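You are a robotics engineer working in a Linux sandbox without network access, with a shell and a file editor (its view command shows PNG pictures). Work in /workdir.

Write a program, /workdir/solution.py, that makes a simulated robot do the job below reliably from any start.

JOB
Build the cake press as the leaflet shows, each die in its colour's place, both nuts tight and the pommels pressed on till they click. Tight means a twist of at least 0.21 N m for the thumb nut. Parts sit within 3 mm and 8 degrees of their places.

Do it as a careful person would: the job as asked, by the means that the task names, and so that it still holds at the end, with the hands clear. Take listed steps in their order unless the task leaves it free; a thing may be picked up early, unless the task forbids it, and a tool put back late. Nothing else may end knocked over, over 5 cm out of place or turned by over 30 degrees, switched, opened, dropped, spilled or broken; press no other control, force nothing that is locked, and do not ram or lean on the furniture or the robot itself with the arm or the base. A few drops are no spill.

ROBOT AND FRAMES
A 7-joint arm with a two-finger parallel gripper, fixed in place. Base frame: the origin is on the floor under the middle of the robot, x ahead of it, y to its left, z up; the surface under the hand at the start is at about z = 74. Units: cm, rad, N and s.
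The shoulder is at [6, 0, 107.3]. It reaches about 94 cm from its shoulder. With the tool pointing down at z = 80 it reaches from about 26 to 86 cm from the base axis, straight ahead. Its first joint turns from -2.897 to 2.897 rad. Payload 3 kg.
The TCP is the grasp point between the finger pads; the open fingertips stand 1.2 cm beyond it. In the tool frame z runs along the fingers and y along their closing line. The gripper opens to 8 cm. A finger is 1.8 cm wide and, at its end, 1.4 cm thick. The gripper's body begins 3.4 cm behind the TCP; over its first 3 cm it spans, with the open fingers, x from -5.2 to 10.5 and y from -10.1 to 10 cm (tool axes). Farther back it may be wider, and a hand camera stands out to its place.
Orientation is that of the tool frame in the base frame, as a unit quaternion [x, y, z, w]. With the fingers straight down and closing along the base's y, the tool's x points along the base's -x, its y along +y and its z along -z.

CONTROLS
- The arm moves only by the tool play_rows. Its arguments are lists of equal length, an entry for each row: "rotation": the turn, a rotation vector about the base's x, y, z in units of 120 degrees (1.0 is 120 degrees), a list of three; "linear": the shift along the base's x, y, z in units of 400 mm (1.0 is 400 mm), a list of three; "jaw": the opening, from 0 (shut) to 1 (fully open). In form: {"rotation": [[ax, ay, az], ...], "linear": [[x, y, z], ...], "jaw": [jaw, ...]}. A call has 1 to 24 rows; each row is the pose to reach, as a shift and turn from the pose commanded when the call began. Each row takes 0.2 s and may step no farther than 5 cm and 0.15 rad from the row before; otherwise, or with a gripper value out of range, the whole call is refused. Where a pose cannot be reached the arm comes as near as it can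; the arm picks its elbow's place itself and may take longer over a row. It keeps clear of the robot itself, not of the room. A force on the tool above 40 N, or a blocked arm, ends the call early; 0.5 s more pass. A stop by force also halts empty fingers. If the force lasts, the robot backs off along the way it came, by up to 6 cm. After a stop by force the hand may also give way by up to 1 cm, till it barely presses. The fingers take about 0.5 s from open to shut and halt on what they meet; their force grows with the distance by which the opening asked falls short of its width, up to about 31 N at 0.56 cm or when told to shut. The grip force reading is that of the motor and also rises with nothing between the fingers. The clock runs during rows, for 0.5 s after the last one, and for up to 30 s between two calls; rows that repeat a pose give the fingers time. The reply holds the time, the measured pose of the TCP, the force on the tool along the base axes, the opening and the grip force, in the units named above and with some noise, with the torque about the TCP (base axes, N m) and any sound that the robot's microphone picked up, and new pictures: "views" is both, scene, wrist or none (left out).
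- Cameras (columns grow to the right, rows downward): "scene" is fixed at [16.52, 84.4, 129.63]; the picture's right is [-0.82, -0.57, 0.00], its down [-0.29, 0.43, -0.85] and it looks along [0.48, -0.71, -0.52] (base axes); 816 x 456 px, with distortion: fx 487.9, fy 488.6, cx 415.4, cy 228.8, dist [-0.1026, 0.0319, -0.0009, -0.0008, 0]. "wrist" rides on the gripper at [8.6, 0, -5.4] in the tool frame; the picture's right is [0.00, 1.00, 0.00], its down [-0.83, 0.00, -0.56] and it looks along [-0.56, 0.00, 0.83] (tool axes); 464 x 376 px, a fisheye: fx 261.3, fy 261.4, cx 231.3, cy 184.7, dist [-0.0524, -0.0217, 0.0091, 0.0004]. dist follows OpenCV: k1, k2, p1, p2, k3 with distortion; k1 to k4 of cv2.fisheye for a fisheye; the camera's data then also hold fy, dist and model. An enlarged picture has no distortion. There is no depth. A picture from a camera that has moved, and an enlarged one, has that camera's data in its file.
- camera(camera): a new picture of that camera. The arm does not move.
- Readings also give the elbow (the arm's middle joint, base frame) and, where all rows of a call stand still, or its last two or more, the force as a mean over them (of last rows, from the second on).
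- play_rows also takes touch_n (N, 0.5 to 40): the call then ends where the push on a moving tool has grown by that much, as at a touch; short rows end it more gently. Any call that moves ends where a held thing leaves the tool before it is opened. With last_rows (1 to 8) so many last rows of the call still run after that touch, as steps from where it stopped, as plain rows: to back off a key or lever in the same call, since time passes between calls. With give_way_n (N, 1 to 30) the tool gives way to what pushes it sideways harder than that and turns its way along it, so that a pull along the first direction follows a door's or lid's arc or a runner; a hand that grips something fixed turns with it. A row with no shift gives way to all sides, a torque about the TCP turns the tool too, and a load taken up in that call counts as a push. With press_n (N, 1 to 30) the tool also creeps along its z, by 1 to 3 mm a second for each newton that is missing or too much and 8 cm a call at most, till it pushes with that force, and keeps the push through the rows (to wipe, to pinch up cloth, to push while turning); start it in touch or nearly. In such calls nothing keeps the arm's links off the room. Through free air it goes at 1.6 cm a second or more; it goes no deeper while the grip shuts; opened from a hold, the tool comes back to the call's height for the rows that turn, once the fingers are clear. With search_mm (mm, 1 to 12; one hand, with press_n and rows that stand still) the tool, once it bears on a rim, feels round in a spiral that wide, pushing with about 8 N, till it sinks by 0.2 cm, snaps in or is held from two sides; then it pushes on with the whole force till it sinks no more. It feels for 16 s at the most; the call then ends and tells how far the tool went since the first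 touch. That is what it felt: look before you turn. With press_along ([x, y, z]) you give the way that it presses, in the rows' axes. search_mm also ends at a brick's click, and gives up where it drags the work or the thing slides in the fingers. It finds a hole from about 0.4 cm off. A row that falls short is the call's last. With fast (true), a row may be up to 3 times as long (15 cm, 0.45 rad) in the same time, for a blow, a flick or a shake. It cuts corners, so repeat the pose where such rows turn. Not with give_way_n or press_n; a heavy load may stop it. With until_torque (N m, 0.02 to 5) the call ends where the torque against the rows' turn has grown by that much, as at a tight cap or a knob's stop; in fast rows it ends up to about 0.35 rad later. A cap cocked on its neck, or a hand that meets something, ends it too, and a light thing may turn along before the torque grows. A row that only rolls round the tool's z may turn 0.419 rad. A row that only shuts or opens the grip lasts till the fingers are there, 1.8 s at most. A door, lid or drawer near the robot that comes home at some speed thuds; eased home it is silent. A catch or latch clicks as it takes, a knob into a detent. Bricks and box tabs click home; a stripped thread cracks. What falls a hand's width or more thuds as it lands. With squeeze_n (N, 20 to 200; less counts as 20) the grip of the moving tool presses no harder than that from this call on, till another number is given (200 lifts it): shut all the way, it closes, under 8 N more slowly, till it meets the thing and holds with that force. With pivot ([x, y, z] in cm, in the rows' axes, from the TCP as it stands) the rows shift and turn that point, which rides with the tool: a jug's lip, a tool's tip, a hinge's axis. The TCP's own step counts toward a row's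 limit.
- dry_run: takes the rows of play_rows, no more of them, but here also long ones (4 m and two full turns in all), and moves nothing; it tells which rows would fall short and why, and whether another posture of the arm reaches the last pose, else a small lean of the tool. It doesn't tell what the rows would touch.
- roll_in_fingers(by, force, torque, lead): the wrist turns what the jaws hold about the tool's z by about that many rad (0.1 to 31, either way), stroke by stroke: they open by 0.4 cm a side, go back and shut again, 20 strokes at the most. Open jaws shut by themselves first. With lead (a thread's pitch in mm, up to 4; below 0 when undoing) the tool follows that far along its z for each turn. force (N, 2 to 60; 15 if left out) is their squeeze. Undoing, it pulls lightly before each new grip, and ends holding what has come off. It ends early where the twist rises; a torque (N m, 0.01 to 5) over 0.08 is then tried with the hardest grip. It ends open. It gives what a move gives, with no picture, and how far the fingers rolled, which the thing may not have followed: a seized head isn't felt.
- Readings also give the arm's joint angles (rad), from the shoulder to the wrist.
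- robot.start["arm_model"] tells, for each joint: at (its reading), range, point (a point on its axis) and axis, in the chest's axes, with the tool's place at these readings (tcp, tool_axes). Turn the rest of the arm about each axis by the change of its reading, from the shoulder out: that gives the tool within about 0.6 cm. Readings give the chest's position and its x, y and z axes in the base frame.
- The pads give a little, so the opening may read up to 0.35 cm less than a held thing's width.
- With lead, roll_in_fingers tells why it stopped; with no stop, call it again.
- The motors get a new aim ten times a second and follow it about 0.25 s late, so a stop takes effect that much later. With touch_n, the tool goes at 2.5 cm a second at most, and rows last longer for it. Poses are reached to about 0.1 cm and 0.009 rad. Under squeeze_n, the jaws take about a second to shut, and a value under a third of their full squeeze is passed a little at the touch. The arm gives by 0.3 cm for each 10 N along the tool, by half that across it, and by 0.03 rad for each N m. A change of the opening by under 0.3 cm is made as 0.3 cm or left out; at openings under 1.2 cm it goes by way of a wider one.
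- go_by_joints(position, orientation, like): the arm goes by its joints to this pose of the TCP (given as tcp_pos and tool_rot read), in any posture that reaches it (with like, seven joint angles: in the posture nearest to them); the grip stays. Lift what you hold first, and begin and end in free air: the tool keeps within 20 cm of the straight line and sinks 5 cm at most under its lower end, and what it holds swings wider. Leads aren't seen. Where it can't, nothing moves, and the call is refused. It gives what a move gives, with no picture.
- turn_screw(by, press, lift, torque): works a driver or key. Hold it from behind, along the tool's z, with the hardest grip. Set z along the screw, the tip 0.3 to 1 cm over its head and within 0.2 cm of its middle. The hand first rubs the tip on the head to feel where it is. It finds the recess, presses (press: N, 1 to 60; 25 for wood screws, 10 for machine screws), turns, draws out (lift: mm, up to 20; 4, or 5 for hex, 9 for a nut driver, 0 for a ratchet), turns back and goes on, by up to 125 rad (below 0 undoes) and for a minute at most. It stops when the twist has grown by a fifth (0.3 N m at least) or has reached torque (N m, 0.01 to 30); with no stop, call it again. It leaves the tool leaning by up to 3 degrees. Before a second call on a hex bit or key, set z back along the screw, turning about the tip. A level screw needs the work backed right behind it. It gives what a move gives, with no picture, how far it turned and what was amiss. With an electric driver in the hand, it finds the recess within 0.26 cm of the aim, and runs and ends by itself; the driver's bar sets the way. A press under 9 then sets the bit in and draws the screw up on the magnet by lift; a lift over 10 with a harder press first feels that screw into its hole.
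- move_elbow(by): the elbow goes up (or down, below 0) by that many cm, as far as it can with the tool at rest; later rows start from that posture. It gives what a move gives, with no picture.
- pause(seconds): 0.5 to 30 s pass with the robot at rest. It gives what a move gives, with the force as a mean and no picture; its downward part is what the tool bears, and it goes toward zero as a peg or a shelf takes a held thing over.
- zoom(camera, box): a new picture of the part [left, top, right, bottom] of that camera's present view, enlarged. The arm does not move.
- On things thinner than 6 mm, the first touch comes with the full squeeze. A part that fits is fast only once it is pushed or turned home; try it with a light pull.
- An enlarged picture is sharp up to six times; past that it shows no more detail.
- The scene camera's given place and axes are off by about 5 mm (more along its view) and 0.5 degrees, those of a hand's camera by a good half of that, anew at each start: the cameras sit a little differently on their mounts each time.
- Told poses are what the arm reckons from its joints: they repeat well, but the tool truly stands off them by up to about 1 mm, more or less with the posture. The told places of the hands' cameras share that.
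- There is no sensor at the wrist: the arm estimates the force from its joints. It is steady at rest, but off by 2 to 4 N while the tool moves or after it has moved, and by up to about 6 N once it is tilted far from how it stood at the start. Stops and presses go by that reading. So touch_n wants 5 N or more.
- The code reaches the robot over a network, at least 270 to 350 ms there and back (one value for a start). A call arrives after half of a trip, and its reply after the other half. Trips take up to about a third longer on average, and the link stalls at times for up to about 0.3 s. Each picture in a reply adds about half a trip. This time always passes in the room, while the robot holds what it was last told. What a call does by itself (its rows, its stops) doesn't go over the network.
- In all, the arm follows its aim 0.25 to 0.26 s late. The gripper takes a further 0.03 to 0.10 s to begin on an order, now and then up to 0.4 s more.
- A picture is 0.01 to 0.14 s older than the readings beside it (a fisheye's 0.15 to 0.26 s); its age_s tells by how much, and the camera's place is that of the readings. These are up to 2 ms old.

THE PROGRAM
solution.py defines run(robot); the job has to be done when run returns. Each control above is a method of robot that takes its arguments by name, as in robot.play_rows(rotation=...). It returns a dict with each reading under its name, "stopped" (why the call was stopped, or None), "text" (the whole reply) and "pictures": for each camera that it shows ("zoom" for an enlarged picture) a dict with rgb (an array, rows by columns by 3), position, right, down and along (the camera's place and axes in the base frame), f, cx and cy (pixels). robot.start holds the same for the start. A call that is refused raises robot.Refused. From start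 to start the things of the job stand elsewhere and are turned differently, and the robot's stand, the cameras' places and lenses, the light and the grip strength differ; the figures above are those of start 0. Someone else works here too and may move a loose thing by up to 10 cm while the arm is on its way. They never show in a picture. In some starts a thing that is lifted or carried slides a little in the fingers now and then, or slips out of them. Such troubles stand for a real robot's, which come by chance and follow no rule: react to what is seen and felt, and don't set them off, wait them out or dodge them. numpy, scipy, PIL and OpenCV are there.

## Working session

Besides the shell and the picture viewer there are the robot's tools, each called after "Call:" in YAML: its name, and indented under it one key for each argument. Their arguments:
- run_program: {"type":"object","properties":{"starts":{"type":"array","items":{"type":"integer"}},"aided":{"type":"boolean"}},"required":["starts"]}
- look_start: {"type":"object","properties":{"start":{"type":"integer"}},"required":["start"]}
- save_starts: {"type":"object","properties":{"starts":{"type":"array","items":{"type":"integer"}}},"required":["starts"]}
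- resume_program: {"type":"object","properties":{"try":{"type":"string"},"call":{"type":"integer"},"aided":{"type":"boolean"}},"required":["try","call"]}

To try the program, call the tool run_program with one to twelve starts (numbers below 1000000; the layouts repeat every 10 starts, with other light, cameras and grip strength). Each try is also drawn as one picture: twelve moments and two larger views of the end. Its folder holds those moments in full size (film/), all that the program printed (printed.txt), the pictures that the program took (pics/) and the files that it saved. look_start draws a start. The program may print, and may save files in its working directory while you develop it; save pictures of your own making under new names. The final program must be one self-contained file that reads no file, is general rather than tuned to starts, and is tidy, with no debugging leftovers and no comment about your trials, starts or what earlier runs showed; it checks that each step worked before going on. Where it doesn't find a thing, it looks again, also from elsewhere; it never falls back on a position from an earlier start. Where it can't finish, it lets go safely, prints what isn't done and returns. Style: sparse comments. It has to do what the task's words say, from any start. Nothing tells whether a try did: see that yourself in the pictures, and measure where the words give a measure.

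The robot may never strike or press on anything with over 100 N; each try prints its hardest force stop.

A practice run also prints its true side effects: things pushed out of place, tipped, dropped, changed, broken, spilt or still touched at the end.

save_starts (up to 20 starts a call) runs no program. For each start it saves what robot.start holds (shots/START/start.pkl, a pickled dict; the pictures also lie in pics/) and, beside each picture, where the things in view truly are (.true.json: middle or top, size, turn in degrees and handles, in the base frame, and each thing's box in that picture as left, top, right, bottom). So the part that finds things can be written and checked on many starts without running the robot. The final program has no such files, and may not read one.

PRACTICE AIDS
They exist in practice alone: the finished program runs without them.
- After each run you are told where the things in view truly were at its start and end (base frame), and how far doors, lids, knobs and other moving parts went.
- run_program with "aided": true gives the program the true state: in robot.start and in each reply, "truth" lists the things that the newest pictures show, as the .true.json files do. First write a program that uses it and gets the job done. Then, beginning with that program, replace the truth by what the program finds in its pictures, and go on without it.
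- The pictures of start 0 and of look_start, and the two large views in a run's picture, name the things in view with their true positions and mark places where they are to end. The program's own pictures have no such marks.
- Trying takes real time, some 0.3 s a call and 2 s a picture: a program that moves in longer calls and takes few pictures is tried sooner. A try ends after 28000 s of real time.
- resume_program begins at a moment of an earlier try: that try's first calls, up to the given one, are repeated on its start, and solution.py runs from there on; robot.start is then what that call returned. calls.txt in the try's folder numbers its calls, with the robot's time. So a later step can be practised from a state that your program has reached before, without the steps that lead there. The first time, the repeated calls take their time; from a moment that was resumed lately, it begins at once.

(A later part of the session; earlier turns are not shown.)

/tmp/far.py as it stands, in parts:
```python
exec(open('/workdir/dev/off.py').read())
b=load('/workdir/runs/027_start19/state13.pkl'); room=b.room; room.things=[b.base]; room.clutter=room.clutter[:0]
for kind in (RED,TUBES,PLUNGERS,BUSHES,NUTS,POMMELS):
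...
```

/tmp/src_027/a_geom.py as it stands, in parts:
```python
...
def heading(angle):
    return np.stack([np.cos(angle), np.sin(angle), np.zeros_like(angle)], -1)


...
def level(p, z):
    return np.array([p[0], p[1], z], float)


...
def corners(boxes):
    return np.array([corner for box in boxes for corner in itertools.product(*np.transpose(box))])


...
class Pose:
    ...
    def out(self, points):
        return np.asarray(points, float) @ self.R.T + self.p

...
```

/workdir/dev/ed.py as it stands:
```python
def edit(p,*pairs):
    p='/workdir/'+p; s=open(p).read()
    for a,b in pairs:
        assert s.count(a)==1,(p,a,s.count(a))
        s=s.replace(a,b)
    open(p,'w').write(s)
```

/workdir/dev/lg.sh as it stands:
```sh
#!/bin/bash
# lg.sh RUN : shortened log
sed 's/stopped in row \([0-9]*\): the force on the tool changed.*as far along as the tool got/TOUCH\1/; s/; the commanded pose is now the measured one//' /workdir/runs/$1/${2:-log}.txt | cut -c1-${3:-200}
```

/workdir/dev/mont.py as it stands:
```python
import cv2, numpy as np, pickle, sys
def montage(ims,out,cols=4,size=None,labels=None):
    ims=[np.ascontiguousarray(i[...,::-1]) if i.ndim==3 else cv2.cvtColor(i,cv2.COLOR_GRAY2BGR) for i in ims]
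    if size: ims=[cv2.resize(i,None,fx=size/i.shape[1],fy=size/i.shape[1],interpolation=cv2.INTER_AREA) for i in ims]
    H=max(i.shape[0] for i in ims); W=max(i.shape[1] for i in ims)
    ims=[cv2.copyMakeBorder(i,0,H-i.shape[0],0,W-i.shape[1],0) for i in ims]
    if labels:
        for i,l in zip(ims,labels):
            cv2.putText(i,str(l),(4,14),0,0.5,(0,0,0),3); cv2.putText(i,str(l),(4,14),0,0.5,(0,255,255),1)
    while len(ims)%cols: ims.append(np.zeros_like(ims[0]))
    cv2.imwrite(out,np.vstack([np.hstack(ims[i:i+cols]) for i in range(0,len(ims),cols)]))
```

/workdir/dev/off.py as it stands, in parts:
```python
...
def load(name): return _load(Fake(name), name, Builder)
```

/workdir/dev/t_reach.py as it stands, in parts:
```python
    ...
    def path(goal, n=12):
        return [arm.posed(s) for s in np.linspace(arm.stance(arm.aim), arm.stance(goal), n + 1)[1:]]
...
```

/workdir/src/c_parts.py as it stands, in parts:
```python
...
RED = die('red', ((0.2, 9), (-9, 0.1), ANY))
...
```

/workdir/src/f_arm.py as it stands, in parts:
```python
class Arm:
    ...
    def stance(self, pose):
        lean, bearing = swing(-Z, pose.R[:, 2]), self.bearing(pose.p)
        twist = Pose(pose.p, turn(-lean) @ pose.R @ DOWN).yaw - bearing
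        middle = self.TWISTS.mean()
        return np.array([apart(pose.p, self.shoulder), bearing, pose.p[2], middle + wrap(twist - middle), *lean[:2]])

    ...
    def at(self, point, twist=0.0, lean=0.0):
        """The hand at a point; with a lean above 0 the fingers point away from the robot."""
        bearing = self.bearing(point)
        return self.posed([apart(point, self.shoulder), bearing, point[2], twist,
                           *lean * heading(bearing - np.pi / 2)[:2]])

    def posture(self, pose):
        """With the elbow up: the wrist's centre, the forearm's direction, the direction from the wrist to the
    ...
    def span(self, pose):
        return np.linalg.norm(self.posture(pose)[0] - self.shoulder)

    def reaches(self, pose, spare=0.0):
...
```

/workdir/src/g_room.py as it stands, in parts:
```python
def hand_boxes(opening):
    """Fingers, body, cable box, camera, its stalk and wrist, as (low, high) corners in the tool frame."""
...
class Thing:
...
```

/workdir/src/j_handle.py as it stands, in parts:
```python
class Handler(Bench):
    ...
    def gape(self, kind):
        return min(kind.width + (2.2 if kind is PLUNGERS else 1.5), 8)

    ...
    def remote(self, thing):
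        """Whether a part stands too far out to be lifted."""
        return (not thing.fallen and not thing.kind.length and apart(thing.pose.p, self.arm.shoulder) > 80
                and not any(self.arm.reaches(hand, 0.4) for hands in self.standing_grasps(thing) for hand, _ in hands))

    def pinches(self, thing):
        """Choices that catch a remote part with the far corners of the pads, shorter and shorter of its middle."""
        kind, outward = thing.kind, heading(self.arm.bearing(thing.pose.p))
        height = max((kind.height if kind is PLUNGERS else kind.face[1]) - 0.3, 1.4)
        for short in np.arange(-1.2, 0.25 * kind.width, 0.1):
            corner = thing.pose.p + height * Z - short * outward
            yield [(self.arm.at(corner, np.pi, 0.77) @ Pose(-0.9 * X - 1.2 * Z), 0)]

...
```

```bash
cd /workdir && cat src/j_handle.py
```

```text
class Handler(Bench):
    """Picks parts up, stands them upright and sets them down."""
    # How far the hand can lean next to the table, with its camera or with its cable box downward.
    LEANS = {1: np.radians(29), -1: np.radians(49)}

    def __init__(self, robot):
        super().__init__(robot)
        self.kept_clear = []

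    def refind(self, thing):
        """Looks over the place where a part was last seen, and returns it as it lies now."""
        room, place = self.room, level(thing.middle, self.room.table)
        ground = self.look_over(place)
        if thing.kind.length or thing.stray:
            room.strike(thing)
        if thing.stray:
            room.enter(self.inspect([thing.kind], ground.foot(ground.drawn(thing.middle), 1.3)))
        self.take_stock(ground)
        if not room.loose(thing.kind):
            raise Trouble(f'the {thing.kind.name} is no longer where it was seen')
        return min(room.loose(thing.kind), key=lambda t: apart(t.middle, place))

    def hunt(self, kind):
        """Looks over the table, the nearest places first, until a loose part of this kind shows."""
        arm = self.arm
        here = arm.pose.out(self.eye.in_tool.p) - arm.shoulder
        for stop in sorted(self.tour() + self.tour(0.25), key=lambda s: apart((s[0] + 10) * heading(s[1]), here)):
            self.take_stock(self.overview(*stop))
            if self.room.loose(kind):
                return
        raise Trouble(f'no {kind.name} was found')

    def gape(self, kind):
        return min(kind.width + (2.2 if kind is PLUNGERS else 1.5), 8)

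    def standing_grasps(self, thing):
        """Sets of (pose, cost) choices: upright first, then leaning more and more."""
        kind, arm = thing.kind, self.arm
        point = thing.pose.p + (kind.tips + 1.2) * Z
        if kind.length:
            outward = heading(arm.bearing(point) - np.pi / 2)
            for rise, along, lean in itertools.product((0, 0.3), (0, 3.9, -3.9), (0, 0.06, -0.06)):
                hands = [(thing.pose @ Pose(along * X + (kind.tips + 1.2 + rise) * Z, turn(spin * Z) @ DOWN))
                         .moved(0, lean * outward) for spin in (0, np.pi)]
                yield [(hand, 0.1 * abs(arm.stance(hand)[3] - 0.3)) for hand in hands]
            return
        upright = self.all_round(point)
        yield upright
        for lean, short in ((0.14, 0), (0.26, 0), (0.38, 0), (0.52, 0), (0.52, 0.5), (0.65, 0), (0.65, 0.5)):
            point = thing.pose.p + max(kind.tips + 0.9, 0.2 + 1.2 * np.cos(lean) + 0.9 * np.sin(lean)) * Z
            yield [(Pose(point - side * short * hand.R[:, 0], hand.R @ turn(side * lean * Y)), cost - side * 0.7 * lean)
                   for hand, cost in upright for side in (1, -1)]

    def fallen_grasps(self, thing):
        """Choices that lean toward the part's top end, so that the hand can turn it upright."""
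        tilt, axis, choices = thing.pose.tilt, thing.pose.R[:, 2], []
        waist = thing.pose.out(thing.kind.waist * Z)
        bearings = np.radians(np.arange(0, 360, 15)) if tilt > 2.9 else [np.arctan2(axis[1], axis[0])]
        for bearing, (side, most) in itertools.product(bearings, self.LEANS.items()):
            wanted = most * min(tilt / sum(self.LEANS.values()), 1)
            for lean in np.linspace(0, wanted, 7):
                R = turn((bearing + np.pi * (side > 0)) * Z) @ DOWN @ turn(-side * lean * Y)
                height = max(waist[2], self.room.table + 0.15 + 1.2 * np.cos(lean) + 0.9 * np.sin(lean))
                choices.append((Pose(level(waist, height), R), 12 * (wanted - lean)))
        yield choices

    def remote(self, thing):
        """Whether a part stands too far out to be lifted."""
        return (not thing.fallen and not thing.kind.length and apart(thing.pose.p, self.arm.shoulder) > 80
                and not any(self.arm.reaches(hand, 0.4) for hands in self.standing_grasps(thing) for hand, _ in hands))

    def pinches(self, thing):
        """Choices that catch a remote part with the far corners of the pads, shorter and shorter of its middle."""
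        kind, outward = thing.kind, heading(self.arm.bearing(thing.pose.p))
        height = max((kind.height if kind is PLUNGERS else kind.face[1]) - 0.3, 1.4)
        for short in np.arange(-1.2, 0.25 * kind.width, 0.1):
            corner = thing.pose.p + height * Z - short * outward
            yield [(self.arm.at(corner, np.pi, 0.77) @ Pose(-0.9 * X - 1.2 * Z), 0)]

    def grasp_for(self, thing, margin=0.15):
        boxes, remote = hand_boxes(self.gape(thing.kind)), self.remote(thing)
        sets = self.pinches if remote else self.fallen_grasps if thing.fallen else self.standing_grasps
        return next(filter(None, (self.room.best(choices, boxes, [thing], margin, spare)
                                  for spare in (0 if remote else 0.4, 0) for choices in sets(thing))), None)

    def retreat(self, thing, hand):
        """How far the hand has to draw back for the fingertips to be clear of a part."""
        if hand.R[2, 2] > -0.9 or thing.fallen:
            return 3.0
        return thing.kind.height - thing.kind.tips

    def grasp(self, thing):
        """Shuts the fingers on a part; returns the hand's pose."""
        arm, kind = self.arm, thing.kind
        arm.jaw = self.gape(kind)
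        for rise, reach in ((9, 1.3), (1.2, 0.5)) if kind.length else ((1.2, 0.9),):
            grasp = self.grasp_for(thing)
            if not grasp:
                arm.shunned.clear()
                raise Trouble(f'the hand cannot get at the {kind.name}')
            back = Pose(-(self.retreat(thing, grasp) + rise) * Z)
            with arm.trying(grasp):
                self.travel(grasp @ back)
            pose, support = self.sight(thing, reach)
            note('sight', kind.name, support, pose.p - thing.pose.p, np.degrees(turn_of(pose.R @ thing.pose.R.T)), np.degrees(arm.stance(grasp)[3:]))
            if support < 0.5:
                thing.stray = not kind.length
                raise Trouble(f'the {kind.name} is no longer where it was seen')
            grasp, thing.pose = pose @ thing.pose.inverse() @ grasp, pose
        with arm.trying(grasp):
            arm.go(grasp @ back, step=1)
            arm.creep(grasp)
        arm.grip(0)
        note('grip', arm.opening, arm.reading['grasp_force'])
        return grasp

    def draw_near(self, thing):
        """Slides a remote part toward the robot."""
        arm, grasp = self.arm, self.grasp(thing)
        shift, thing.stray = -3.5 * heading(arm.bearing(grasp.p)), True
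        arm.go(grasp.moved(shift + 0.2 * Z), step=0.3)
        note('drawn', arm.opening, arm.pose.p)
        thing.pose = thing.pose.moved(shift * (arm.opening > 0.4))
        arm.grip(self.gape(thing.kind))
        arm.creep(arm.aim @ Pose(-3.5 * Z))

    def pick(self, thing):
        arm, room, kind, grasp = self.arm, self.room, thing.kind, self.grasp(thing)
        if not -0.4 < arm.opening - kind.width < 0.2:
            thing.stray = not kind.length
            arm.grip(self.gape(kind))
            raise Trouble(f'the grasp missed the {kind.name}')
        inside = arm.pose.inverse() @ thing.pose
        self.held, arm.loaded = Thing(kind, inside.moved(-inside.out(kind.waist * Z)[1] * Y), stray=thing.stray), True
        room.strike(thing)
        if kind is PLATE and room.lacks(REST) and abs(thing.pose.p[2] - room.table - REST.height) < 0.3:
            room.things.append(Thing(REST, thing.pose.moved(-REST.height * Z)))
        arm.creep(grasp.moved(1.5 * Z))
        self.check_hold()

    def check_hold(self, strict=True, also=()):
        """Measures how the part sits in the fingers; returns the picture, which also shows the given points."""
        held, kind, hand = self.held, self.held.kind, self.arm.pose
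        points, (x, y, z) = held.points(), hand.R.T
        view = self.eye.look(np.vstack([*(hand.out(points + shift) for shift in ball(0 * Z, 0.5)), *also]))
        spread = [0.3, 0.1, 0.3, 0.01, 0.06, 0.02 * bool(kind.length)]
        pose, support = search(view, kind.shape, [hand @ held.pose], spread, [(x, 0.5), (z, 0.5)], 0.06, hand.R)
        if support < 0.65:
            poses = [tipped @ held.pose for tipped in hand.spun(0.5, 0.04 if kind.length else 0.1, y)]
            slid = search(view, kind.shape, poses, spread, [(x, 1.5), (z, 1.5)], 0.1, hand.R)
            pose, support = slid if slid[1] > support + 0.08 else (pose, support)
        inside = hand.inverse() @ pose
        note('hold', kind.name, support, inside.p, inside.p - held.pose.p, np.degrees(turn_of(inside.R @ held.pose.R.T)), self.arm.opening)
        if support > 0.4 and self.arm.opening > kind.width - 0.5:
            held.pose = inside
        elif strict:
            raise Trouble(f'the {kind.name} does not sit right in the fingers')
        return view

    def holds_well(self):
        """Whether the part stands in line with the fingers and about where they took it."""
        pose, kind = self.held.pose, self.held.kind
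        x, _, z = pose.into(0 * Z)
        return pose.R[2, 2] < -0.998 and abs(x) < 0.8 and -0.3 < z - kind.tips - 1.2 < 0.6

    def holding(self, pose):
        """The hand's pose that puts the held part at this pose."""
        return pose @ self.held.pose.inverse()

    def let_go(self, fitted):
        arm, held = self.arm, self.held
        thing = Thing(held.kind, arm.pose @ held.pose, fitted)
        self.held, arm.loaded = None, False
        self.room.things.append(thing)
        arm.grip(min(arm.opening + 1.2, 8))
        arm.creep(arm.aim @ Pose(-(self.retreat(thing, arm.aim) + 0.8) * Z))
        return thing

    def ways_down(self):
        """The held part's turn as it can be set down, and as it will then come to rest; the most upright first."""
        held, kind, hand = self.held, self.held.kind, self.arm.pose
        upright = turn(np.arctan2(-hand.R[0, 1], hand.R[1, 1]) * Z) @ DOWN
        hull, ways = corners(hand_boxes(self.arm.opening)), []
        for lean in np.radians(np.arange(-75, 75.1, 0.5)):
            pose = kind.resting(0 * Z, upright @ turn(lean * Y) @ held.pose.R)
            rest = min(np.radians(kind.rests), key=lambda tilt: abs(tilt - pose.tilt))
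            if abs(pose.tilt - rest) < 0.28 and self.holding(pose).out(hull)[:, 2].min() > 0.1:
                side = unit(np.cross(Z, pose.R[:, 2]))
                ways.append((rest, abs(pose.tilt - rest), pose.R, turn((rest - pose.tilt) * side) @ pose.R))
        ways.sort(key=lambda way: way[:2])
        return [way[2:] for _, same in itertools.groupby(ways, lambda way: way[0]) for way in list(same)[:36:9]]

    def place_for(self, R, settled):
        """A free place for the held part, turned by R, from which the hand can take it well in its turn."""
        arm, room, kind = self.arm, self.room, self.held.kind
        here, free, choices = level((arm.pose @ self.held.pose).p, room.table), room.open_table(), []
        outline = self.held.outline()[::3] @ R.T if kind.length else np.zeros((1, 3))
        plain = self.holding(Pose(here, R)).R[2, 2] < -0.99 and settled[2, 2] > 0.99
        spins = (0, -0.2, 0.2, -0.5, 0.5) if kind.length else (0,) if plain else np.arange(-5, 7) * np.pi / 6
        for place in here + grid((X, 45, 1.5), (Y, 45, 1.5)):
            for spin in spins if 33 < apart(place, arm.shoulder) < 75 else ():
                spun = turn((arm.bearing(place) - arm.bearing(here) + spin) * Z)
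                gap = free(place + outline @ spun.T) - (0 if kind.length else kind.shape.radius)
                if gap > 1.5:
                    choices.append((0.1 * apart(place, here) + abs(spin) / 2 - min(gap, 5 if plain else 11), place, spun))
        choices = sorted(choices, key=lambda choice: choice[0])
        boxes = hand_boxes(self.gape(kind))
        with room.imagining(self.press_before(kind)):
            for margin in (1.5, 0.3):
                usable = ((place, spun) for _, place, spun in choices[:2000]
                          if room.best([(self.holding(kind.resting(place, spun @ R)), 0)], boxes, margin=margin))
                for place, spun in itertools.islice(usable, 80):
                    thing = Thing(kind, kind.resting(place, spun @ settled))
                    choices_then = next(self.fallen_grasps(thing) if thing.fallen else self.standing_grasps(thing))
                    if (room.best([choice for choice in choices_then if choice[1] < 1], boxes, margin=margin)
                            and all(room.clearance(g, hand_boxes(8), thing.points()) > 1 for g in self.kept_clear)):
                        return kind.resting(place, spun @ R), thing
        return None

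    def press_before(self, kind):
        return []

    def park(self):
        """Sets the held part down on a free place, as nearly upright as the hand can turn it."""
        arm, room = self.arm, self.room
        found = next(filter(None, (self.place_for(*way) for way in self.ways_down())), None)
        if not found:
            raise Trouble(f'there is no free place for the {self.held.kind.name}')
        pose, settled = found
        settled.stray = not settled.kind.length and (self.held.stray or pose.tilt > 0.1)
        hand = self.holding(pose)
        note('park', pose.p, np.degrees(pose.tilt), np.degrees(settled.pose.tilt), np.degrees(arm.stance(hand)[3:]))
        with arm.trying(hand):
            self.travel(hand.moved(1.5 * Z))
        self.check_hold(strict=False)
        arm.follow([hand.moved(-2.4 * Z)], 0.16, touch_n=5)
        note('set down', (arm.pose @ self.held.pose).p - pose.p, arm.reading['stopped'], arm.reading['joint angles'])
        thing = self.let_go(False)
        thing.pose, thing.stray = settled.pose.moved(level(thing.pose.p - pose.p, 0)), settled.stray
        return thing

    def clear_way(self, thing):
        """Moves aside the loose parts that keep the hand from a part, and returns that as it lies now."""
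        room, thing = self.room, self.refind(thing)
        if not self.grasp_for(thing):
            others = [t for t in room.things if t is not thing and not t.fitted and t.kind not in (STAND, REST)]
            with room.imagining([], others):
                self.kept_clear = list(filter(None, [self.grasp_for(thing)]))
            for grasp, other in itertools.product(self.kept_clear, others):
                if room.clearance(grasp, hand_boxes(self.gape(thing.kind)), other.points()) < 0.4 and self.grasp_for(other):
                    note('clear way', other.kind.name, other.pose.p)
                    self.take(other)
                    self.park()
            self.kept_clear, thing = [], self.refind(thing)
        return thing

    def take(self, thing):
        thing = self.clear_way(thing)
        if self.remote(thing):
            self.draw_near(thing)
            thing = self.clear_way(thing)
        self.pick(thing)

    def fetch(self, kind):
        """Ends with a part of this kind held well."""
        for _ in range(6):
            if not self.room.loose(kind):
                self.hunt(kind)
            self.take(min(self.room.loose(kind), key=lambda t: (
                not self.grasp_for(t), t.fallen, apart(t.middle, self.base.pose.p))))
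            if self.holds_well():
                return
            self.park()
        raise Trouble(f'the {kind.name} could not be stood upright')
```

```bash
cd /workdir && cat src/k_job.py; cat dev/t_stress.py dev/t_job.py dev/harness.py dev/off.py dev/pics.py
```

```text
@dataclass
class Step:
    """One part going on; heights are those of its underside over the base's top."""
    kind: Kind
    along: float
    seat: float
    rims: tuple             # heights at which it has to enter something, the first one first
    top: object             # what shows of it when it sits
    target: object = None   # what shows of its seat
    target_at: float = 0.0
    tap: float = 0.0        # the opening at which the fingertips can press on it

    @property
    def entry(self):
        return self.rims[0]


def leaflet():
    stations, stem_top = (0, -PITCH, PITCH), RED.height + PLUNGERS.height
    bar_top = SHOULDER + BAR.height
    return [Step(PLATE, 0, 0, (STUD_TOP, SHOULDER), PLATE.shape),
            *(Step(kind, x, 0, (PLATE.height, PEG.height), DIE_TOP)
              for kind, x in zip((RED, YELLOW, GREEN), stations)),
            *(Step(TUBES, x, 0, (RED.height, PLATE.height), TUBE_TOP, DIE_TOP, tap=3.4) for x in stations),
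            *(Step(PLUNGERS, x, RED.height, (TUBES.height,), STEM_TOP, TUBE_TOP) for x in stations),
            Step(BAR, 0, SHOULDER, (stem_top, STUD_TOP), BAR.shape),
            *(Step(BUSHES, x, bar_top - 1.04, (stem_top, bar_top), FLANGE, STEM_TOP, RED.height, 1.4) for x in stations),
            *(Step(NUTS, x, bar_top, (STUD_TOP,), NUT, STUD) for x in (-SPAN, SPAN)),
            *(Step(POMMELS, x, stem_top - 1.2, (stem_top,), POMMEL, STEM_TOP, RED.height) for x in stations)]


class Builder(Handler):
    """Puts the press together."""
    TWIST, LEAD, TRIES = 0.32, 1.25, 9

    def __init__(self, robot):
        super().__init__(robot)
        self.steps, self.mislaid, self.doubt_base = leaflet(), None, False

    def seat_of(self, step):
        return self.base.pose @ Pose(np.array([step.along, 0, step.seat]))

    def press_before(self, kind):
        """The press as it will stand when the last part of this kind is fetched."""
        steps = leaflet()
        last = max(i for i, step in enumerate(steps) if step.kind is kind)
        return [Thing(step.kind, self.seat_of(step), True) for step in steps[:last]]

    def make_room(self):
        """Moves the parts aside that the growing press would keep the hand from."""
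        room, kinds = self.room, list(dict.fromkeys(step.kind for step in leaflet()))
        for i, kind in enumerate(kinds):
            for thing in room.loose(kind):
                gone = [t for earlier in kinds[:i] for t in room.loose(earlier)]
                with room.imagining(self.press_before(kind), gone):
                    hemmed_in = not self.grasp_for(thing, 0.8)
                if hemmed_in and thing in room.things:
                    note('make room', kind.name, thing.pose.p)
                    self.take(thing)
                    self.park()

    def at_seat(self, step, hands, opening):
        """Of the hand's poses at a seat, the one that leaves it most room."""
        seat, twists = self.seat_of(step), [self.arm.stance(hand)[3] for hand in hands]
        hand = self.room.best([(h, 0.1 * abs(t - 0.3) + 0.2 * (t > 2.9)) for h, t in zip(hands, twists)],
                              hand_boxes(opening), [t for t in self.room.things if t.fitted and t.covers(seat.p, 0)])
        if not hand:
            raise Trouble(f'the hand has no room to fit the {step.kind.name}')
        return hand

    def turns(self, step, pose):
        spins = (0, 180) if step.kind.length else range(0, 360, 5)
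        return [pose.moved(0, np.radians(spin) * Z) for spin in spins]

    def aim(self, step):
        """Brings the held part over its seat, from the side of the press, and measures where it has to go."""
        kind, base, arm = step.kind, self.base.pose, self.arm
        hands = [self.holding(pose) for pose in self.turns(step, self.seat_of(step))]
        seat = self.at_seat(step, hands, min(kind.width + 1.2, 8)) @ self.held.pose
        hand = self.at_height(seat, step.entry + 2.1)
        side = self.at_height(seat, 3.5).moved(9 * np.sign(base.into(arm.aim.p)[1]) * base.R[:, 1])
        self.travel(hand, [side] * bool(apart(arm.aim.p, hand.p) > 9 and arm.reaches(side, 1)))
        rim = ball(level(seat.p, base.p[2] + step.entry), min(step.target.radius, kind.width / 2) + 0.5) if step.target else ()
        view = self.check_hold(also=rim)
        if not self.holds_well():
            raise Trouble(f'the {kind.name} has slid in the fingers')
        if not step.target:
            return seat
        view.cover(arm.pose.out(self.held.points()))
        target = base @ Pose(np.array([step.along, 0, step.target_at]))
        play = 0.4 if step.target is STEM_TOP else 0.16
        pose, support = search(view, step.target, [target], [play, play, 0.03, 0, 0, 0], [(X, play), (Y, play)], 0.04)
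        note('target', kind.name, support, base.R.T @ (pose.p - target.p), hand.R.T @ (pose.p - target.p), np.degrees(arm.stance(hand)[3]))
        return seat.moved(pose.p - target.p) if support > 0.55 and apart(pose.p, target.p) < 1.1 * play else seat

    def height(self):
        return (self.arm.pose @ self.held.pose).p[2] - self.base.pose.p[2]

    def at_height(self, pose, height):
        """The hand's pose that holds the part straight over this pose, at a height above the base."""
        return self.holding(Pose(level(pose.p, self.base.pose.p[2] + height), pose.R))

    def on_rim(self, step):
        return any(-0.25 < self.height() - rim < 0.2 for rim in step.rims)

    def bear_down(self, goal, force):
        """Goes down to the goal and on, until the hand pushes with this force."""
        arm = self.arm
        goal = goal.moved(-(0.4 + 0.06 * force) * Z)
        return arm.follow([goal], max(0.12, arm.aim.gap(goal)[0] / 23.5), touch_n=force)

    def lower(self, step, seat):
        """Threads the held part onto its seat and pushes it home; tells whether it has gone in."""
        arm, centre = self.arm, Pose(self.seat_of(step).p, seat.R)
        arm.go(self.at_height(seat, step.entry + 0.35), step=0.4)
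        path = [self.at_height(seat, step.entry - 0.3)]
        if step.kind is BUSHES:
            # The stem has some play: the bush draws it into the middle of the bar's hole.
            seat = centre
            path += [self.at_height(seat, step.rims[1] + 0.6)]
        if step.entry - step.seat > 3:
            path += [self.at_height(seat, max(step.seat + 1, step.rims[1] + 0.4))]
        if not arm.follow(path, 0.14, touch_n=6):
            self.bear_down(self.holding(seat), 6)
        note('lowered', step.kind.name, self.height() - step.seat, (arm.pose @ self.held.pose).p - seat.p, arm.reading['wrist_force'])
        for _ in step.rims:
            if self.on_rim(step):
                arm.play([arm.aim] * 3, press_n=12, search_mm=2.5)
                note('searched', self.height() - step.seat, (arm.pose @ self.held.pose).p - seat.p, arm.reading['stopped'])
        if step.kind is not NUTS and step.seat + 0.12 < self.height() < step.entry - 0.1:
            self.bear_down(self.at_height(arm.pose @ self.held.pose, step.seat), 24)
            note('pushed', self.height() - step.seat, (arm.pose @ self.held.pose).p - seat.p, arm.sounds)
            if self.height() < step.seat + 0.3:
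                arm.go(arm.aim.moved(level(self.holding(centre).p - arm.aim.p, 0.05)), step=0.1)
        if step.seat - 0.4 < self.height() < step.rims[-1] - 0.25:
            return True
        arm.creep(arm.aim.moved((step.entry + 2.1 - self.height()) * Z))
        return False

    def seen_on_seat(self, step, thing):
        """Looks at a part that was put on, and returns by how much it stands proud."""
        seat = Pose(self.seat_of(step).p, thing.pose.R)
        rise = min(step.entry - step.seat, 2.0)
        points = Thing(step.kind, seat).points()
        points = points[points[:, 2] > seat.p[2] + step.kind.height - 2]
        view = self.eye.look(np.vstack([points + shift for shift in ball(rise / 2 * Z, 0.3 + rise / 2)]))
        spread, axes = [0.1, 0.1, 0.3, 0, 0, 0.01], [(X, 0.16), (Y, 0.16), (Z, rise / 2 + 0.2)]
        pose, support = max(search(view, step.top, [seat.moved((rise / 2 - 0.1) * Z)], spread, axes, 0.08),
                            fit([view], step.top, seat, spread), key=lambda found: found[1])
        note('seated', step.kind.name, support, self.base.pose.R.T @ (pose.p - seat.p))
        if support < 0.45 or apart(pose.p, seat.p) > 0.4:
            if thing.stray:
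                self.room.things.remove(thing)
                self.mislaid = seat.p
            thing.stray = self.doubt_base = True
            raise Trouble(f'the {step.kind.name} was not seen on its seat')
        thing.pose, thing.stray = pose, False
        return pose.p[2] - seat.p[2]

    def hover(self, step, point, opening):
        """Brings the fingertips over a point of the press, and returns the pose in which they touch it."""
        arm, hand = self.arm, Pose(point + 1.2 * Z, self.base.pose.R @ DOWN)
        hand = self.at_seat(step, self.turns(step, hand), opening)
        arm.jaw = opening
        self.travel(hand.moved(Z))
        return hand

    def tap(self, step, thing, force):
        """Presses on a part with the fingertips; returns by how much it then stands proud."""
        point = thing.pose.out([PITCH / 2 * bool(step.kind.length), 0, step.kind.height])
        hand = self.hover(step, point, step.tap)
        self.bear_down(hand.moved((self.seat_of(step).p[2] - thing.pose.p[2]) * Z), force)
        note('tapped', self.arm.pose.p - hand.p, self.arm.sounds)
        self.arm.go(hand.moved(0.8 * Z), step=0.5)
        self.arm.grip(min(step.kind.width + 1.2, 8))
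        return self.seen_on_seat(step, thing)

    def screw(self, step, thing):
        """Runs a nut down its stud until it bears on the bar with the wanted twist."""
        arm, by = self.arm, 25
        for _ in range(8):
            grasp = Pose(level(self.seat_of(step).p, thing.pose.p[2] + NUTS.tips + 1.2),
                         turn(swing(arm.aim.R[:, 2], -Z)) @ arm.aim.R)
            arm.creep(Pose(level(grasp.p, arm.aim.p[2]), grasp.R))
            arm.creep(grasp)
            stopped = arm.call('roll_in_fingers', by=by, force=15, torque=self.TWIST, lead=np.copysign(self.LEAD, by))
            note('rolled', arm.reading['fingers rolled'], stopped, arm.reading['ft_torque'], arm.sounds)
            arm.grip(NUTS.width + 1.2)
            proud, tight = self.seen_on_seat(step, thing), 'torque asked' in str(stopped)
            if tight and proud < 0.2:
                arm.creep(arm.aim.moved(2.5 * Z))
                return
            by = -7 if tight and by > 0 else 25
        raise Trouble('the thumb nut did not come tight')

    def finish(self, step, thing):
        """Checks a part that is on its seat, and does what it still takes to make it fast."""
        proud = self.seen_on_seat(step, thing)
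        if step.kind is NUTS:
            return self.screw(step, thing)
        for force in (30, 38):
            if proud > 0.15 or (step.kind is POMMELS and 'snap' not in self.arm.sounds):
                proud = self.tap(step, thing, force)
        if proud > 0.25:
            self.pick(thing)
            raise Trouble(f'the {step.kind.name} did not go home')

    def on_seat(self, step):
        return next((t for t in self.room.things
                     if t.kind is step.kind and t.fitted and apart(t.pose.p, self.seat_of(step).p) < 2), None)

    def fit_part(self, step):
        thing = self.on_seat(step)
        if thing:
            top = self.seat_of(step).p + (min(step.entry - step.seat, 2) + step.kind.height) * Z
            self.hover(step, top, min(step.kind.width + 1.2, 8))
        else:
            self.fetch(step.kind)
            self.arm.sounds = ''
            if not any(self.lower(step, self.aim(step)) for _ in range(2)):
                self.doubt_base = True
                raise Trouble(f'the {step.kind.name} did not go onto its seat')
            thing = self.let_go(True)
        self.finish(step, thing)

    def recover(self, step):
        """After a mishap: draws back, sets down what the hand still holds, and looks for what it has lost."""
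        arm = self.arm
        if self.held and not arm.loaded:
            lost, self.held = arm.pose @ self.held.pose, None
            if step and apart(lost.p, self.seat_of(step).p) < 2 and not self.on_seat(step):
                self.room.things.append(Thing(step.kind, self.seat_of(step), fitted=True))
            else:
                self.mislaid = lost.p
        arm.follow([arm.aim @ Pose(-2.5 * Z)], 0.5, touch_n=8)
        if self.held:
            self.check_hold(strict=False)
            self.park()
        arm.jaw = 8.0 if arm.pose.p[2] > self.room.table + 18 else arm.jaw
        if self.doubt_base:
            self.doubt_base = False
            self.follow_base()
        if self.mislaid is not None:
            place, self.mislaid = self.mislaid, None
            self.take_stock(self.look_over(place))

    def persist(self, action, step=None):
        """Does something, and after a mishap sets things right and tries again."""
        for attempt in range(self.TRIES):
            try:
                if attempt:
                    self.recover(step)
                return action(step) if step else action()
            except Trouble as trouble:
                note('TROUBLE', trouble)
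                print(f'Try {attempt + 1}: {trouble}.')
        raise Trouble(f'{self.TRIES} tries failed')

    def build(self):
        self.persist(self.gauge)
        self.persist(self.survey)
        with suppress(Trouble):
            self.persist(self.make_room)
        while self.steps:
            note('STEP', _dump(self, f'state{19 - len(self.steps):02d}.pkl'))
            self.persist(self.fit_part, self.steps[0])
            self.steps.pop(0)

    def withdraw(self):
        """Ends with the hand empty and well above the table."""
        arm = self.arm
        with suppress(Trouble):
            if arm.loaded:
                self.park()
        with suppress(Trouble):
            if arm.loaded:
                arm.follow([Pose(level(arm.aim.p, self.room.table), arm.aim.R)], 0.5, touch_n=5)
                self.let_go(False)
        with suppress(Trouble):
            arm.follow([arm.aim.moved(max(self.room.table + 28 - arm.aim.p[2], 0) * Z)], 1)
            arm.grip(8)


def run(robot):
    builder = Builder(robot)
    try:
        builder.build()
        print('The press is built.')
    except Trouble as trouble:
        print(f'Stopped, as {trouble}. Not fitted: {", ".join(step.kind.name for step in builder.steps)}.')
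    finally:
        builder.withdraw()

# ---- development only: emulated drops ----
_RNG = [None]; _PLAN = {}; _INJ = [None]
def _plan(robot):
    rng = _RNG[0] = np.random.default_rng(int(np.asarray(robot.start['pictures']['scene']['rgb']).sum()))
    for i in rng.choice(np.arange(0, 19), 5, replace=False): _PLAN[int(i)] = ('move', float(rng.uniform(0.12, 0.8)))
    _PLAN[int(rng.choice([1, 2, 3, 4, 5, 6, 7, 8, 9]))] = ('tip', 0)
    note('PLAN', sorted(_PLAN.items()))
_play = Arm.play
def play(self, poses, **o):
    if _INJ[0] is None or len(poses) < 5: return _play(self, poses, **o)
    (frac, width), _INJ[0] = _INJ[0], None
    k = max(int(frac * len(poses)), 1); first = max(k - 20, 0)
    if first: _play(self, poses[:first])
    rows, aim = poses[first:k + 2], self.aim
    note('INJECT at', rows[min(k - first, len(rows) - 1)].p)
    self.reading = self.robot.play_rows(linear=[((r.p - aim.p) / 40).tolist() for r in rows], rotation=[(turn_of(r.R @ aim.R.T) / np.radians(120)).tolist() for r in rows],
        jaw=[0 if i < k - first else min((width + 0.9) / 8, 1) for i in range(len(rows))])
    self.aim = self.pose
    return _play(self, [self.aim] * 4)
Arm.play = play
_aim = Builder.aim
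def aim(self, step):
    what = _PLAN.pop(19 - len(self.steps), None); arm = self.arm
    if what and what[0] == 'move': _INJ[0] = (what[1], step.kind.width)
    if what and what[0] == 'tip':
        p = arm.aim.p; away = [level(arm.shoulder + r * heading(arm.bearing(p) + a), self.room.table) for r in (52, 60, 68) for a in np.arange(-1, 1, .1)]
        free = self.room.open_table(); spot = max(away, key=lambda q: min(free(q[None]), 12) - 0.02 * apart(q, p))
        self.travel(arm.at(spot + 18 * Z, np.pi / 2)); R = turn(np.radians(68 if step.kind is not PLUNGERS else 45) * arm.aim.R[:, 1]) @ arm.aim.R
        arm.go(Pose(arm.aim.p, R))
        low = min(arm.aim.out(self.held.points())[:, 2].min(), arm.aim.out(corners(hand_boxes(5)))[:, 2].min())
        arm.follow([arm.aim.moved((self.room.table + 2 - low) * Z)], 0.5, touch_n=10)
        note('INJECT tip', arm.aim.p, np.degrees((arm.aim @ self.held.pose).tilt))
        arm.loaded = False; arm.grip(8); arm.go(arm.aim.moved(12 * Z)); arm.go(arm.at(arm.aim.p, np.pi / 2)); arm.loaded = True; arm.grip(0)
    return _aim(self, step)
Builder.aim = aim
_run0 = run
def run(robot):
    _plan(robot); _run0(robot)


# ---- development only ----
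import pickle as _pk, time as _tm
_T0 = _tm.time(); _N = [0]; _LOG = []
def _fmt(a):
    if isinstance(a, (float, np.floating)): return f'{a:.3f}'.rstrip('0').rstrip('.')
    if isinstance(a, (list, tuple, np.ndarray)): return '[' + ' '.join(_fmt(x) for x in a) + ']'
    if isinstance(a, Pose): return _fmt(a.p) + _fmt(np.round(np.degrees(turn_of(a.R)), 2))
    return str(a)
def note(*a):
    with open('log.txt', 'a') as f: f.write(f'#{_C[0]} ' + ' '.join(_fmt(x) for x in a) + '\n')
def _overlay(v, shape, pose):
    im = np.clip(v.rgb * min(2.0, 110 / v.rgb.mean()), 0, 255).astype(np.uint8)
    P, N = v.edges(shape, pose)
    if len(P):
        o, w = v.offsets(P, N, 2); ok = (abs(o) < max(1.1 * v.pixel(P), .015)) & (w > .2)
        for u, g in zip(v.project(P), ok): cv2.circle(im, tuple(np.round(u * 16).astype(int)), 16, (0, 255, 255) if g else (255, 0, 255), -1, cv2.LINE_AA, 4)
    return im
_search = search
def search(view, shape, poses, *a, **k):
    r = _search(view, shape, poses, *a, **k)
    im = _overlay(view, shape, r[0]); _N[0] += 1
    cv2.putText(im, f'#{_C[0]} {r[1]:.2f}', (4, 20), 0, .7, (255, 255, 0), 2)
    cv2.imwrite(f'fit_{_C[0]:04d}_{_N[0]:03d}.jpg', im[..., ::-1])
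    return r
_C = [0]
class _Spy:
    def __init__(s, r): s._r = r; s.start = r.start; s.Refused = r.Refused
    def __getattr__(s, n):
        f = getattr(s._r, n)
        def g(**k):
            _C[0] += 1
            r = f(**k)
            with open('raw.txt', 'a') as o:
                o.write(f"#{_C[0]} {n} {len(k.get('jaw', []))} { {a: b for a, b in k.items() if a not in ('jaw', 'linear', 'rotation', 'box')} } " + ' '.join(_fmt(r.get(x)) for x in ('clock', 'tcp_pos', 'wrist_force', 'opening', 'grasp_force', 'joint angles', 'stopped') if x in r) + '\n')
            with open('texts.txt', 'a') as o: o.write(f"#{_C[0]} {n}\n{r['text']}\n")
            return r
        return g
_run = run
def run(robot):
    try: _run(_Spy(robot))
    finally: note('end', _tm.time() - _T0, _tm.process_time())
# offline: load a state without a robot
import sys; sys.path.insert(0,'/workdir/dev')
from common import *
exec(open('/workdir/dev/state.py').read())
def note(*a): print(*a)
class Fake:
    def __init__(s, name):
        d=pickle.load(open(name,'rb'))
        s.start=dict(tcp_pos=d['aim'][0], tool_rot=Rotation.from_matrix(d['aim'][1]).as_quat(), opening=d['jaw'])
def load(name): return _load(Fake(name), name, Builder)
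# offline access to a run's enlarged pictures by call number
import sys; sys.path.insert(0,'/workdir/dev')
exec(open('/workdir/dev/off.py').read())
import re, os
from PIL import Image
MARGIN=.08
def views(run):
    calls=[]; tcp=None
    for l in open(f'{run}/raw.txt'):
        n=int(l.split()[0][1:])
        if ' zoom ' in l: calls.append((n,tcp,op))
        elif ' camera ' not in l and ' dry_run ' not in l:
            m=re.search(r'\} [\d.]+ \[([^\]]*)\] \[[^\]]*\] ([\d.]+)',l); tcp=np.array(m.group(1).split(),float); op=float(m.group(2))
    fs=sorted(glob.glob(f'{run}/pics/*_zoom.png'),key=lambda f:int(os.path.basename(f).split('_')[0]))
    assert len(fs)==len(calls),(len(fs),len(calls))
    d=pickle.load(open(sorted(glob.glob(f'{run}/state*.pkl'))[-1],'rb')); mount=Pose(*d['mount'])
    def get(n):
        i=[c[0] for c in calls].index(n); s=json.load(open(fs[i][:-3]+'json')); s['rgb']=np.array(Image.open(fs[i]).convert('RGB'))
        t=Pose(calls[i][1],told(s).R); hand=Pose(t.p,t.R@d['axes'].T); cam=t@mount
        boxes=hand_boxes(calls[i][2])[:6]+np.array([[-MARGIN],[MARGIN]]); eye=hand.into(cam.p)
        def hidden(places):
            rays = hand.into(places) - eye
            cuts = (boxes[:, :, None] - eye) / np.where(np.abs(rays) < 1e-9, 1e-9, rays)
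            enter, leave = cuts.min(1).max(-1), cuts.max(1).min(-1)
            return ((enter < np.minimum(leave, 1)) & (leave > 0)).any(0)
        v=View(s,cam,hidden); v.hand=hand
        return v
    return get,d
def centre_at(v,z):
    r=v.pose.R@np.r_[(v.size/2-v.centre)/v.f,1]; return v.pose.p+r*(z-v.pose.p[2])/r[2]
```

```bash
cd /workdir && cat dev/common.py; cat > /tmp/far2.py <<'E'
exec(open('/workdir/dev/off.py').read())
b=load('/workdir/runs/027_start19/state13.pkl'); room=b.room; room.things=[b.base]; room.clutter=room.clutter[:0]
for r in (88,88.5,90,91):
    t=Thing(RED,Pose(level(b.arm.shoulder+r*heading(1.2),room.table)))
    print(r,b.remote(t))
    hull=corners(hand_boxes(b.gape(RED)))
    for ch in list(b.pinches(t))[::4]:
        h=ch[0][0]; print('  ',round(h.out(hull)[:,2].min()-room.table,3), round(b.arm.span(h),2), b.arm.reaches(h), np.round(np.degrees(b.arm.stance(h)[3]),1), round(b.arm.posture(h)[3],2))
E
python /tmp/far2.py; python /tmp/far.py
```

```text
import sys, glob, pickle, json
src=''.join(open(f).read() for f in sorted(glob.glob('/workdir/src/[a-y]_*.py')))
exec(compile(src,'src','exec'))
from mont import montage
def told(s): return Pose(np.array(s['position'],float),Rotation.from_matrix(np.array([s['right'],s['down'],s['along']]).T).as_matrix())
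def overlay(v,shape,pose,k=1):
    im=np.clip(v.rgb*min(2.0,110/v.rgb.mean()),0,255).astype(np.uint8)
    im=cv2.resize(im,None,fx=k,fy=k,interpolation=cv2.INTER_CUBIC)
    P,N=v.edges(shape,pose)
    if len(P):
        o,w=v.offsets(P,N,2); ok=(abs(o)<max(1.1*v.pixel(P),.015))&(w>.2)
        for u,g in zip(v.project(P),ok): cv2.circle(im,tuple(np.round(((u+.5)*k-.5)*16).astype(int)),16,(0,255,255) if g else (255,0,255),-1,cv2.LINE_AA,4)
    return im
88 False
   0.147 70.78 False 180.0 0.09
   0.147 70.4 False 180.0 0.07
   0.147 70.02 False 180.0 0.04
   0.147 69.65 False 180.0 0.02
   0.147 69.27 False 180.0 0.0
   0.147 68.89 False 180.0 -0.02
88.5 True
   0.147 71.25 False 180.0 0.13
   0.147 70.88 False 180.0 0.1
   0.147 70.5 False 180.0 0.07
   0.147 70.12 False 180.0 0.05
   0.147 69.74 False 180.0 0.03
   0.147 69.36 False 180.0 0.01
90 True
   0.147 72.68 False 180.0 0.27
   0.147 72.3 False 180.0 0.27
   0.147 71.92 False 180.0 0.22
   0.147 71.54 True 180.0 0.16
   0.147 71.16 False 180.0 0.12
   0.147 70.78 False 180.0 0.09
91 True
   0.147 73.63 False 180.0 0.27
   0.147 73.25 False 180.0 0.27
   0.147 72.87 False 180.0 0.27
   0.147 72.49 False 180.0 0.27
   0.147 72.11 False 180.0 0.27
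   0.147 71.73 True 180.0 0.19
red die ['84.0:22/140/0.75', '85.5:22/175/0.64'] ['87.0:30/175/0.47', '87.5:30/175/0.47', '88.0:37/165/0.32']
tube ['84.0:15/10/0.81', '85.5:22/165/0.67', '87.0:30/165/0.50', '88.5:37/170/0.32', '90.0:44/180/0.22'] ['91.0:44/180/0.22', '91.5:44/180/0.22', '92.0:44/180/0.22']
plunger ['84.0:15/150/0.90', '85.5:22/150/0.77', '87.0:30/150/0.62', '88.5:30/165/0.57', '90.0:44/180/0.20'] ['91.5:44/180/0.30', '92.0:44/180/0.30', '92.5:44/180/0.30']
bush ['84.0:22/140/0.75', '85.5:22/170/0.65', '87.0:30/170/0.48', '88.5:37/175/0.31'] ['89.5:44/180/0.19', '90.0:44/180/0.19', '90.5:44/180/0.19']
thumb nut ['84.0:22/140/0.75', '85.5:22/180/0.64'] ['87.0:30/175/0.47', '87.5:30/180/0.46', '88.0:37/165/0.32']
pommel ['84.0:22/140/0.75', '85.5:22/170/0.65', '87.0:30/175/0.47', '88.5:37/175/0.31'] ['90.0:44/180/0.19', '90.5:44/180/0.19', '91.0:44/180/0.19']
```

```bash
cd /workdir && cat > /tmp/e.py <<'E'
import sys; sys.path.insert(0,'/workdir/dev')
from ed import edit
edit('/workdir/src/j_handle.py',
("""            yield [(self.arm.at(corner, np.pi, 0.77) @ Pose(-0.9 * X - 1.2 * Z), 0)]""",
"""            yield [(self.arm.at(corner, np.pi, lean) @ Pose(-0.9 * X - 1.2 * Z), lean) for lean in (0.65, 0.71, 0.77)]"""))
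E
python /tmp/e.py; python /tmp/far.py; ls runs | tail -30; dev/lg.sh 028_start24 log 220 | tail -40
```

```text
red die ['84.0:22/140/0.75', '85.5:22/175/0.64'] ['87.0:30/175/0.47', '87.5:30/175/0.47', '88.0:37/165/0.32']
tube ['84.0:15/10/0.81', '85.5:22/165/0.67', '87.0:30/165/0.50', '88.5:37/170/0.32', '90.0:44/180/0.22'] ['91.0:44/180/0.22', '91.5:44/180/0.22', '92.0:44/180/0.22']
plunger ['84.0:15/150/0.90', '85.5:22/150/0.77', '87.0:30/150/0.62', '88.5:30/165/0.57', '90.0:44/180/0.20'] ['91.5:44/180/0.30', '92.0:44/180/0.30', '92.5:44/180/0.30']
bush ['84.0:22/140/0.75', '85.5:22/170/0.65', '87.0:30/170/0.48', '88.5:37/175/0.31'] ['89.5:44/180/0.19', '90.0:44/180/0.19', '90.5:44/180/0.19']
thumb nut ['84.0:22/140/0.75', '85.5:22/180/0.64'] ['87.0:30/175/0.47', '87.5:30/180/0.46', '88.0:37/165/0.32']
pommel ['84.0:22/140/0.75', '85.5:22/170/0.65', '87.0:30/175/0.47', '88.5:37/175/0.31'] ['90.0:44/180/0.19', '90.5:44/180/0.19', '91.0:44/180/0.19']
014_start0
015_start0
016_start0
017_start0
018_start0
019_start0
020_start0
021_start0
022_start1
022_start2
022_start3
022_start5
023_start1
024_start4
024_start6
024_start7
025_start9
026_start9
027_start14
027_start16
027_start19
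027_start8
028_start20
028_start21
028_start22
028_start23
028_start24
028_start25
028_start27
028_start29
#333 inspect [98.041 -6.974 74] [[tube 0 0.2 -70] [tube 90 0.37 -21]]
#334 inspect [98.051 -4.148 74] [[tube 0 0.28 -48] [tube 90 0.36 -13]]
#335 inspect [99.272 -0.688 74] [[tube 0 0.26 -54] [tube 90 0.25 -53]]
#336 inspect [100.391 2.631 74] [[tube 0 0.24 -58] [tube 90 0.29 -24]]
#336 TROUBLE the tube is no longer where it was seen
#340 inspect [93.617 -16.049 74] [[tube 0 0.26 -54] [tube 90 0.38 -16]]
#341 inspect [96.568 -11.063 74] [[tube 0 0.34 -32] [tube 90 0.39 -15]]
#342 inspect [98.026 -6.917 74] [[tube 0 0.29 -45] [tube 90 0.41 -5]]
#343 inspect [98.045 -4.006 74] [[tube 0 0.26 -53] [tube 90 0.35 -27]]
#344 inspect [99.226 -0.617 74] [[tube 0 0.25 -57] [tube 90 0.38 -19]]
#345 inspect [100.208 2.648 74] [[tube 0 0.26 -54] [tube 90 0.35 -25]]
#349 inspect [97.918 -4.684 74] [[tube 0 0.32 -37] [tube 90 0.47 5]]
#350 inspect [99.314 -0.734 74] [[tube 0 0.29 -29] [tube 90 0.59 22]]
#353 inspect [99.006 -0.099 74] [[tube 0 0.26 -54] [tube 90 0.36 -12]]
#354 inspect [98.536 -25.504 74] [[tube 0 0.2 -67] [tube 90 0.29 -21]]
#355 inspect [93.645 -15.964 74] [[tube 0 0.24 -57] [tube 90 0.3 -42]]
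#356 inspect [96.719 -11.117 74] [[tube 0 0.24 -57] [tube 90 0.28 -44]]
#356 TROUBLE the tube is no longer where it was seen
#360 inspect [93.584 -15.89 74] [[tube 0 0.27 -51] [tube 90 0.39 -13]]
#361 inspect [96.178 -10.637 74] [[tube 0 0.3 -42] [tube 90 0.33 -33]]
#364 inspect [87.666 -49.619 74] [[tube 0 0.12 -90] [tube 90 0.17 -68]]
#365 inspect [97.061 -24.011 74] [[tube 0 0.17 -78] [tube 90 0.33 -24]]
#366 inspect [93.599 -15.883 74] [[tube 0 0.28 -48] [tube 90 0.32 -36]]
#367 inspect [96.293 -10.552 74] [[tube 0 0.32 -38] [tube 90 0.41 -9]]
#370 inspect [56.227 30.758 74] [[tube 0 0.25 -59] [tube 90 0.24 -55]]
#371 inspect [72.441 52.907 74] [[tube 0 0.14 -88] [tube 90 0.31 -36]]
#374 inspect [62.682 1.845 74] [[tube 0 0.14 -90] [tube 90 0.21 -63]]
#375 inspect [60.796 30.49 74] [[tube 0 0.22 -63] [tube 90 0.46 3]]
#378 inspect [69.361 -49.85 74] [[tube 0 0.08 -105] [tube 90 0.13 -82]]
#379 inspect [98.371 -23.041 74] [[tube 0 0.22 -30] [tube 90 0.45 0]]
#380 inspect [89.522 -14.511 74] [[tube 0 0.23 -61] [tube 90 0.3 -40]]
#381 inspect [93.643 -15.785 74] [[tube 0 0.34 -32] [tube 90 0.43 -6]]
#382 inspect [96.463 -8.967 74] [[tube 0 0.34 -31] [tube 90 0.51 16]]
#385 inspect [96.566 -7.643 74] [[tube 0 0.19 -73] [tube 90 0.61 42]]
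#388 inspect [97.139 -9.156 74] [[tube 0 0.3 -41] [tube 90 0.72 58]]
#388 TROUBLE the hand cannot get at the tube
#392 inspect [95.708 -9.098 74] [[tube 0 0.26 -54] [tube 90 0.69 50]]
#395 inspect [94.244 -9.063 74] [[tube 0 0.27 -51] [tube 90 0.67 43]]
#395 TROUBLE the hand cannot get at the tube
#397 end 1044.214 106.593Traceback (most recent call last):
  File "/tmp/e.py", line 3, in <module>
    edit('/workdir/src/j_handle.py',
    ~~~~^^^^^^^^^^^^^^^^^^^^^^^^^^^^
    ("""            yield [(self.arm.at(corner, np.pi, 0.77) @ Pose(-0.9 * X - 1.2 * Z), 0)]""",
    ^^^^^^^^^^^^^^^^^^^^^^^^^^^^^^^^^^^^^^^^^^^^^^^^^^^^^^^^^^^^^^^^^^^^^^^^^^^^^^^^^^^^^^^^^^^^
    """            yield [(self.arm.at(corner, np.pi, lean) @ Pose(-0.9 * X - 1.2 * Z), lean) for lean in (0.65, 0.71, 0.77)]"""))
    ^^^^^^^^^^^^^^^^^^^^^^^^^^^^^^^^^^^^^^^^^^^^^^^^^^^^^^^^^^^^^^^^^^^^^^^^^^^^^^^^^^^^^^^^^^^^^^^^^^^^^^^^^^^^^^^^^^^^^^^^^^^^^^
  File "/workdir/dev/ed.py", line 2, in edit
    p='/workdir/'+p; s=open(p).read()
                       ~~~~^^^
FileNotFoundError: [Errno 2] No such file or directory: '/workdir//workdir/src/j_handle.py'
```

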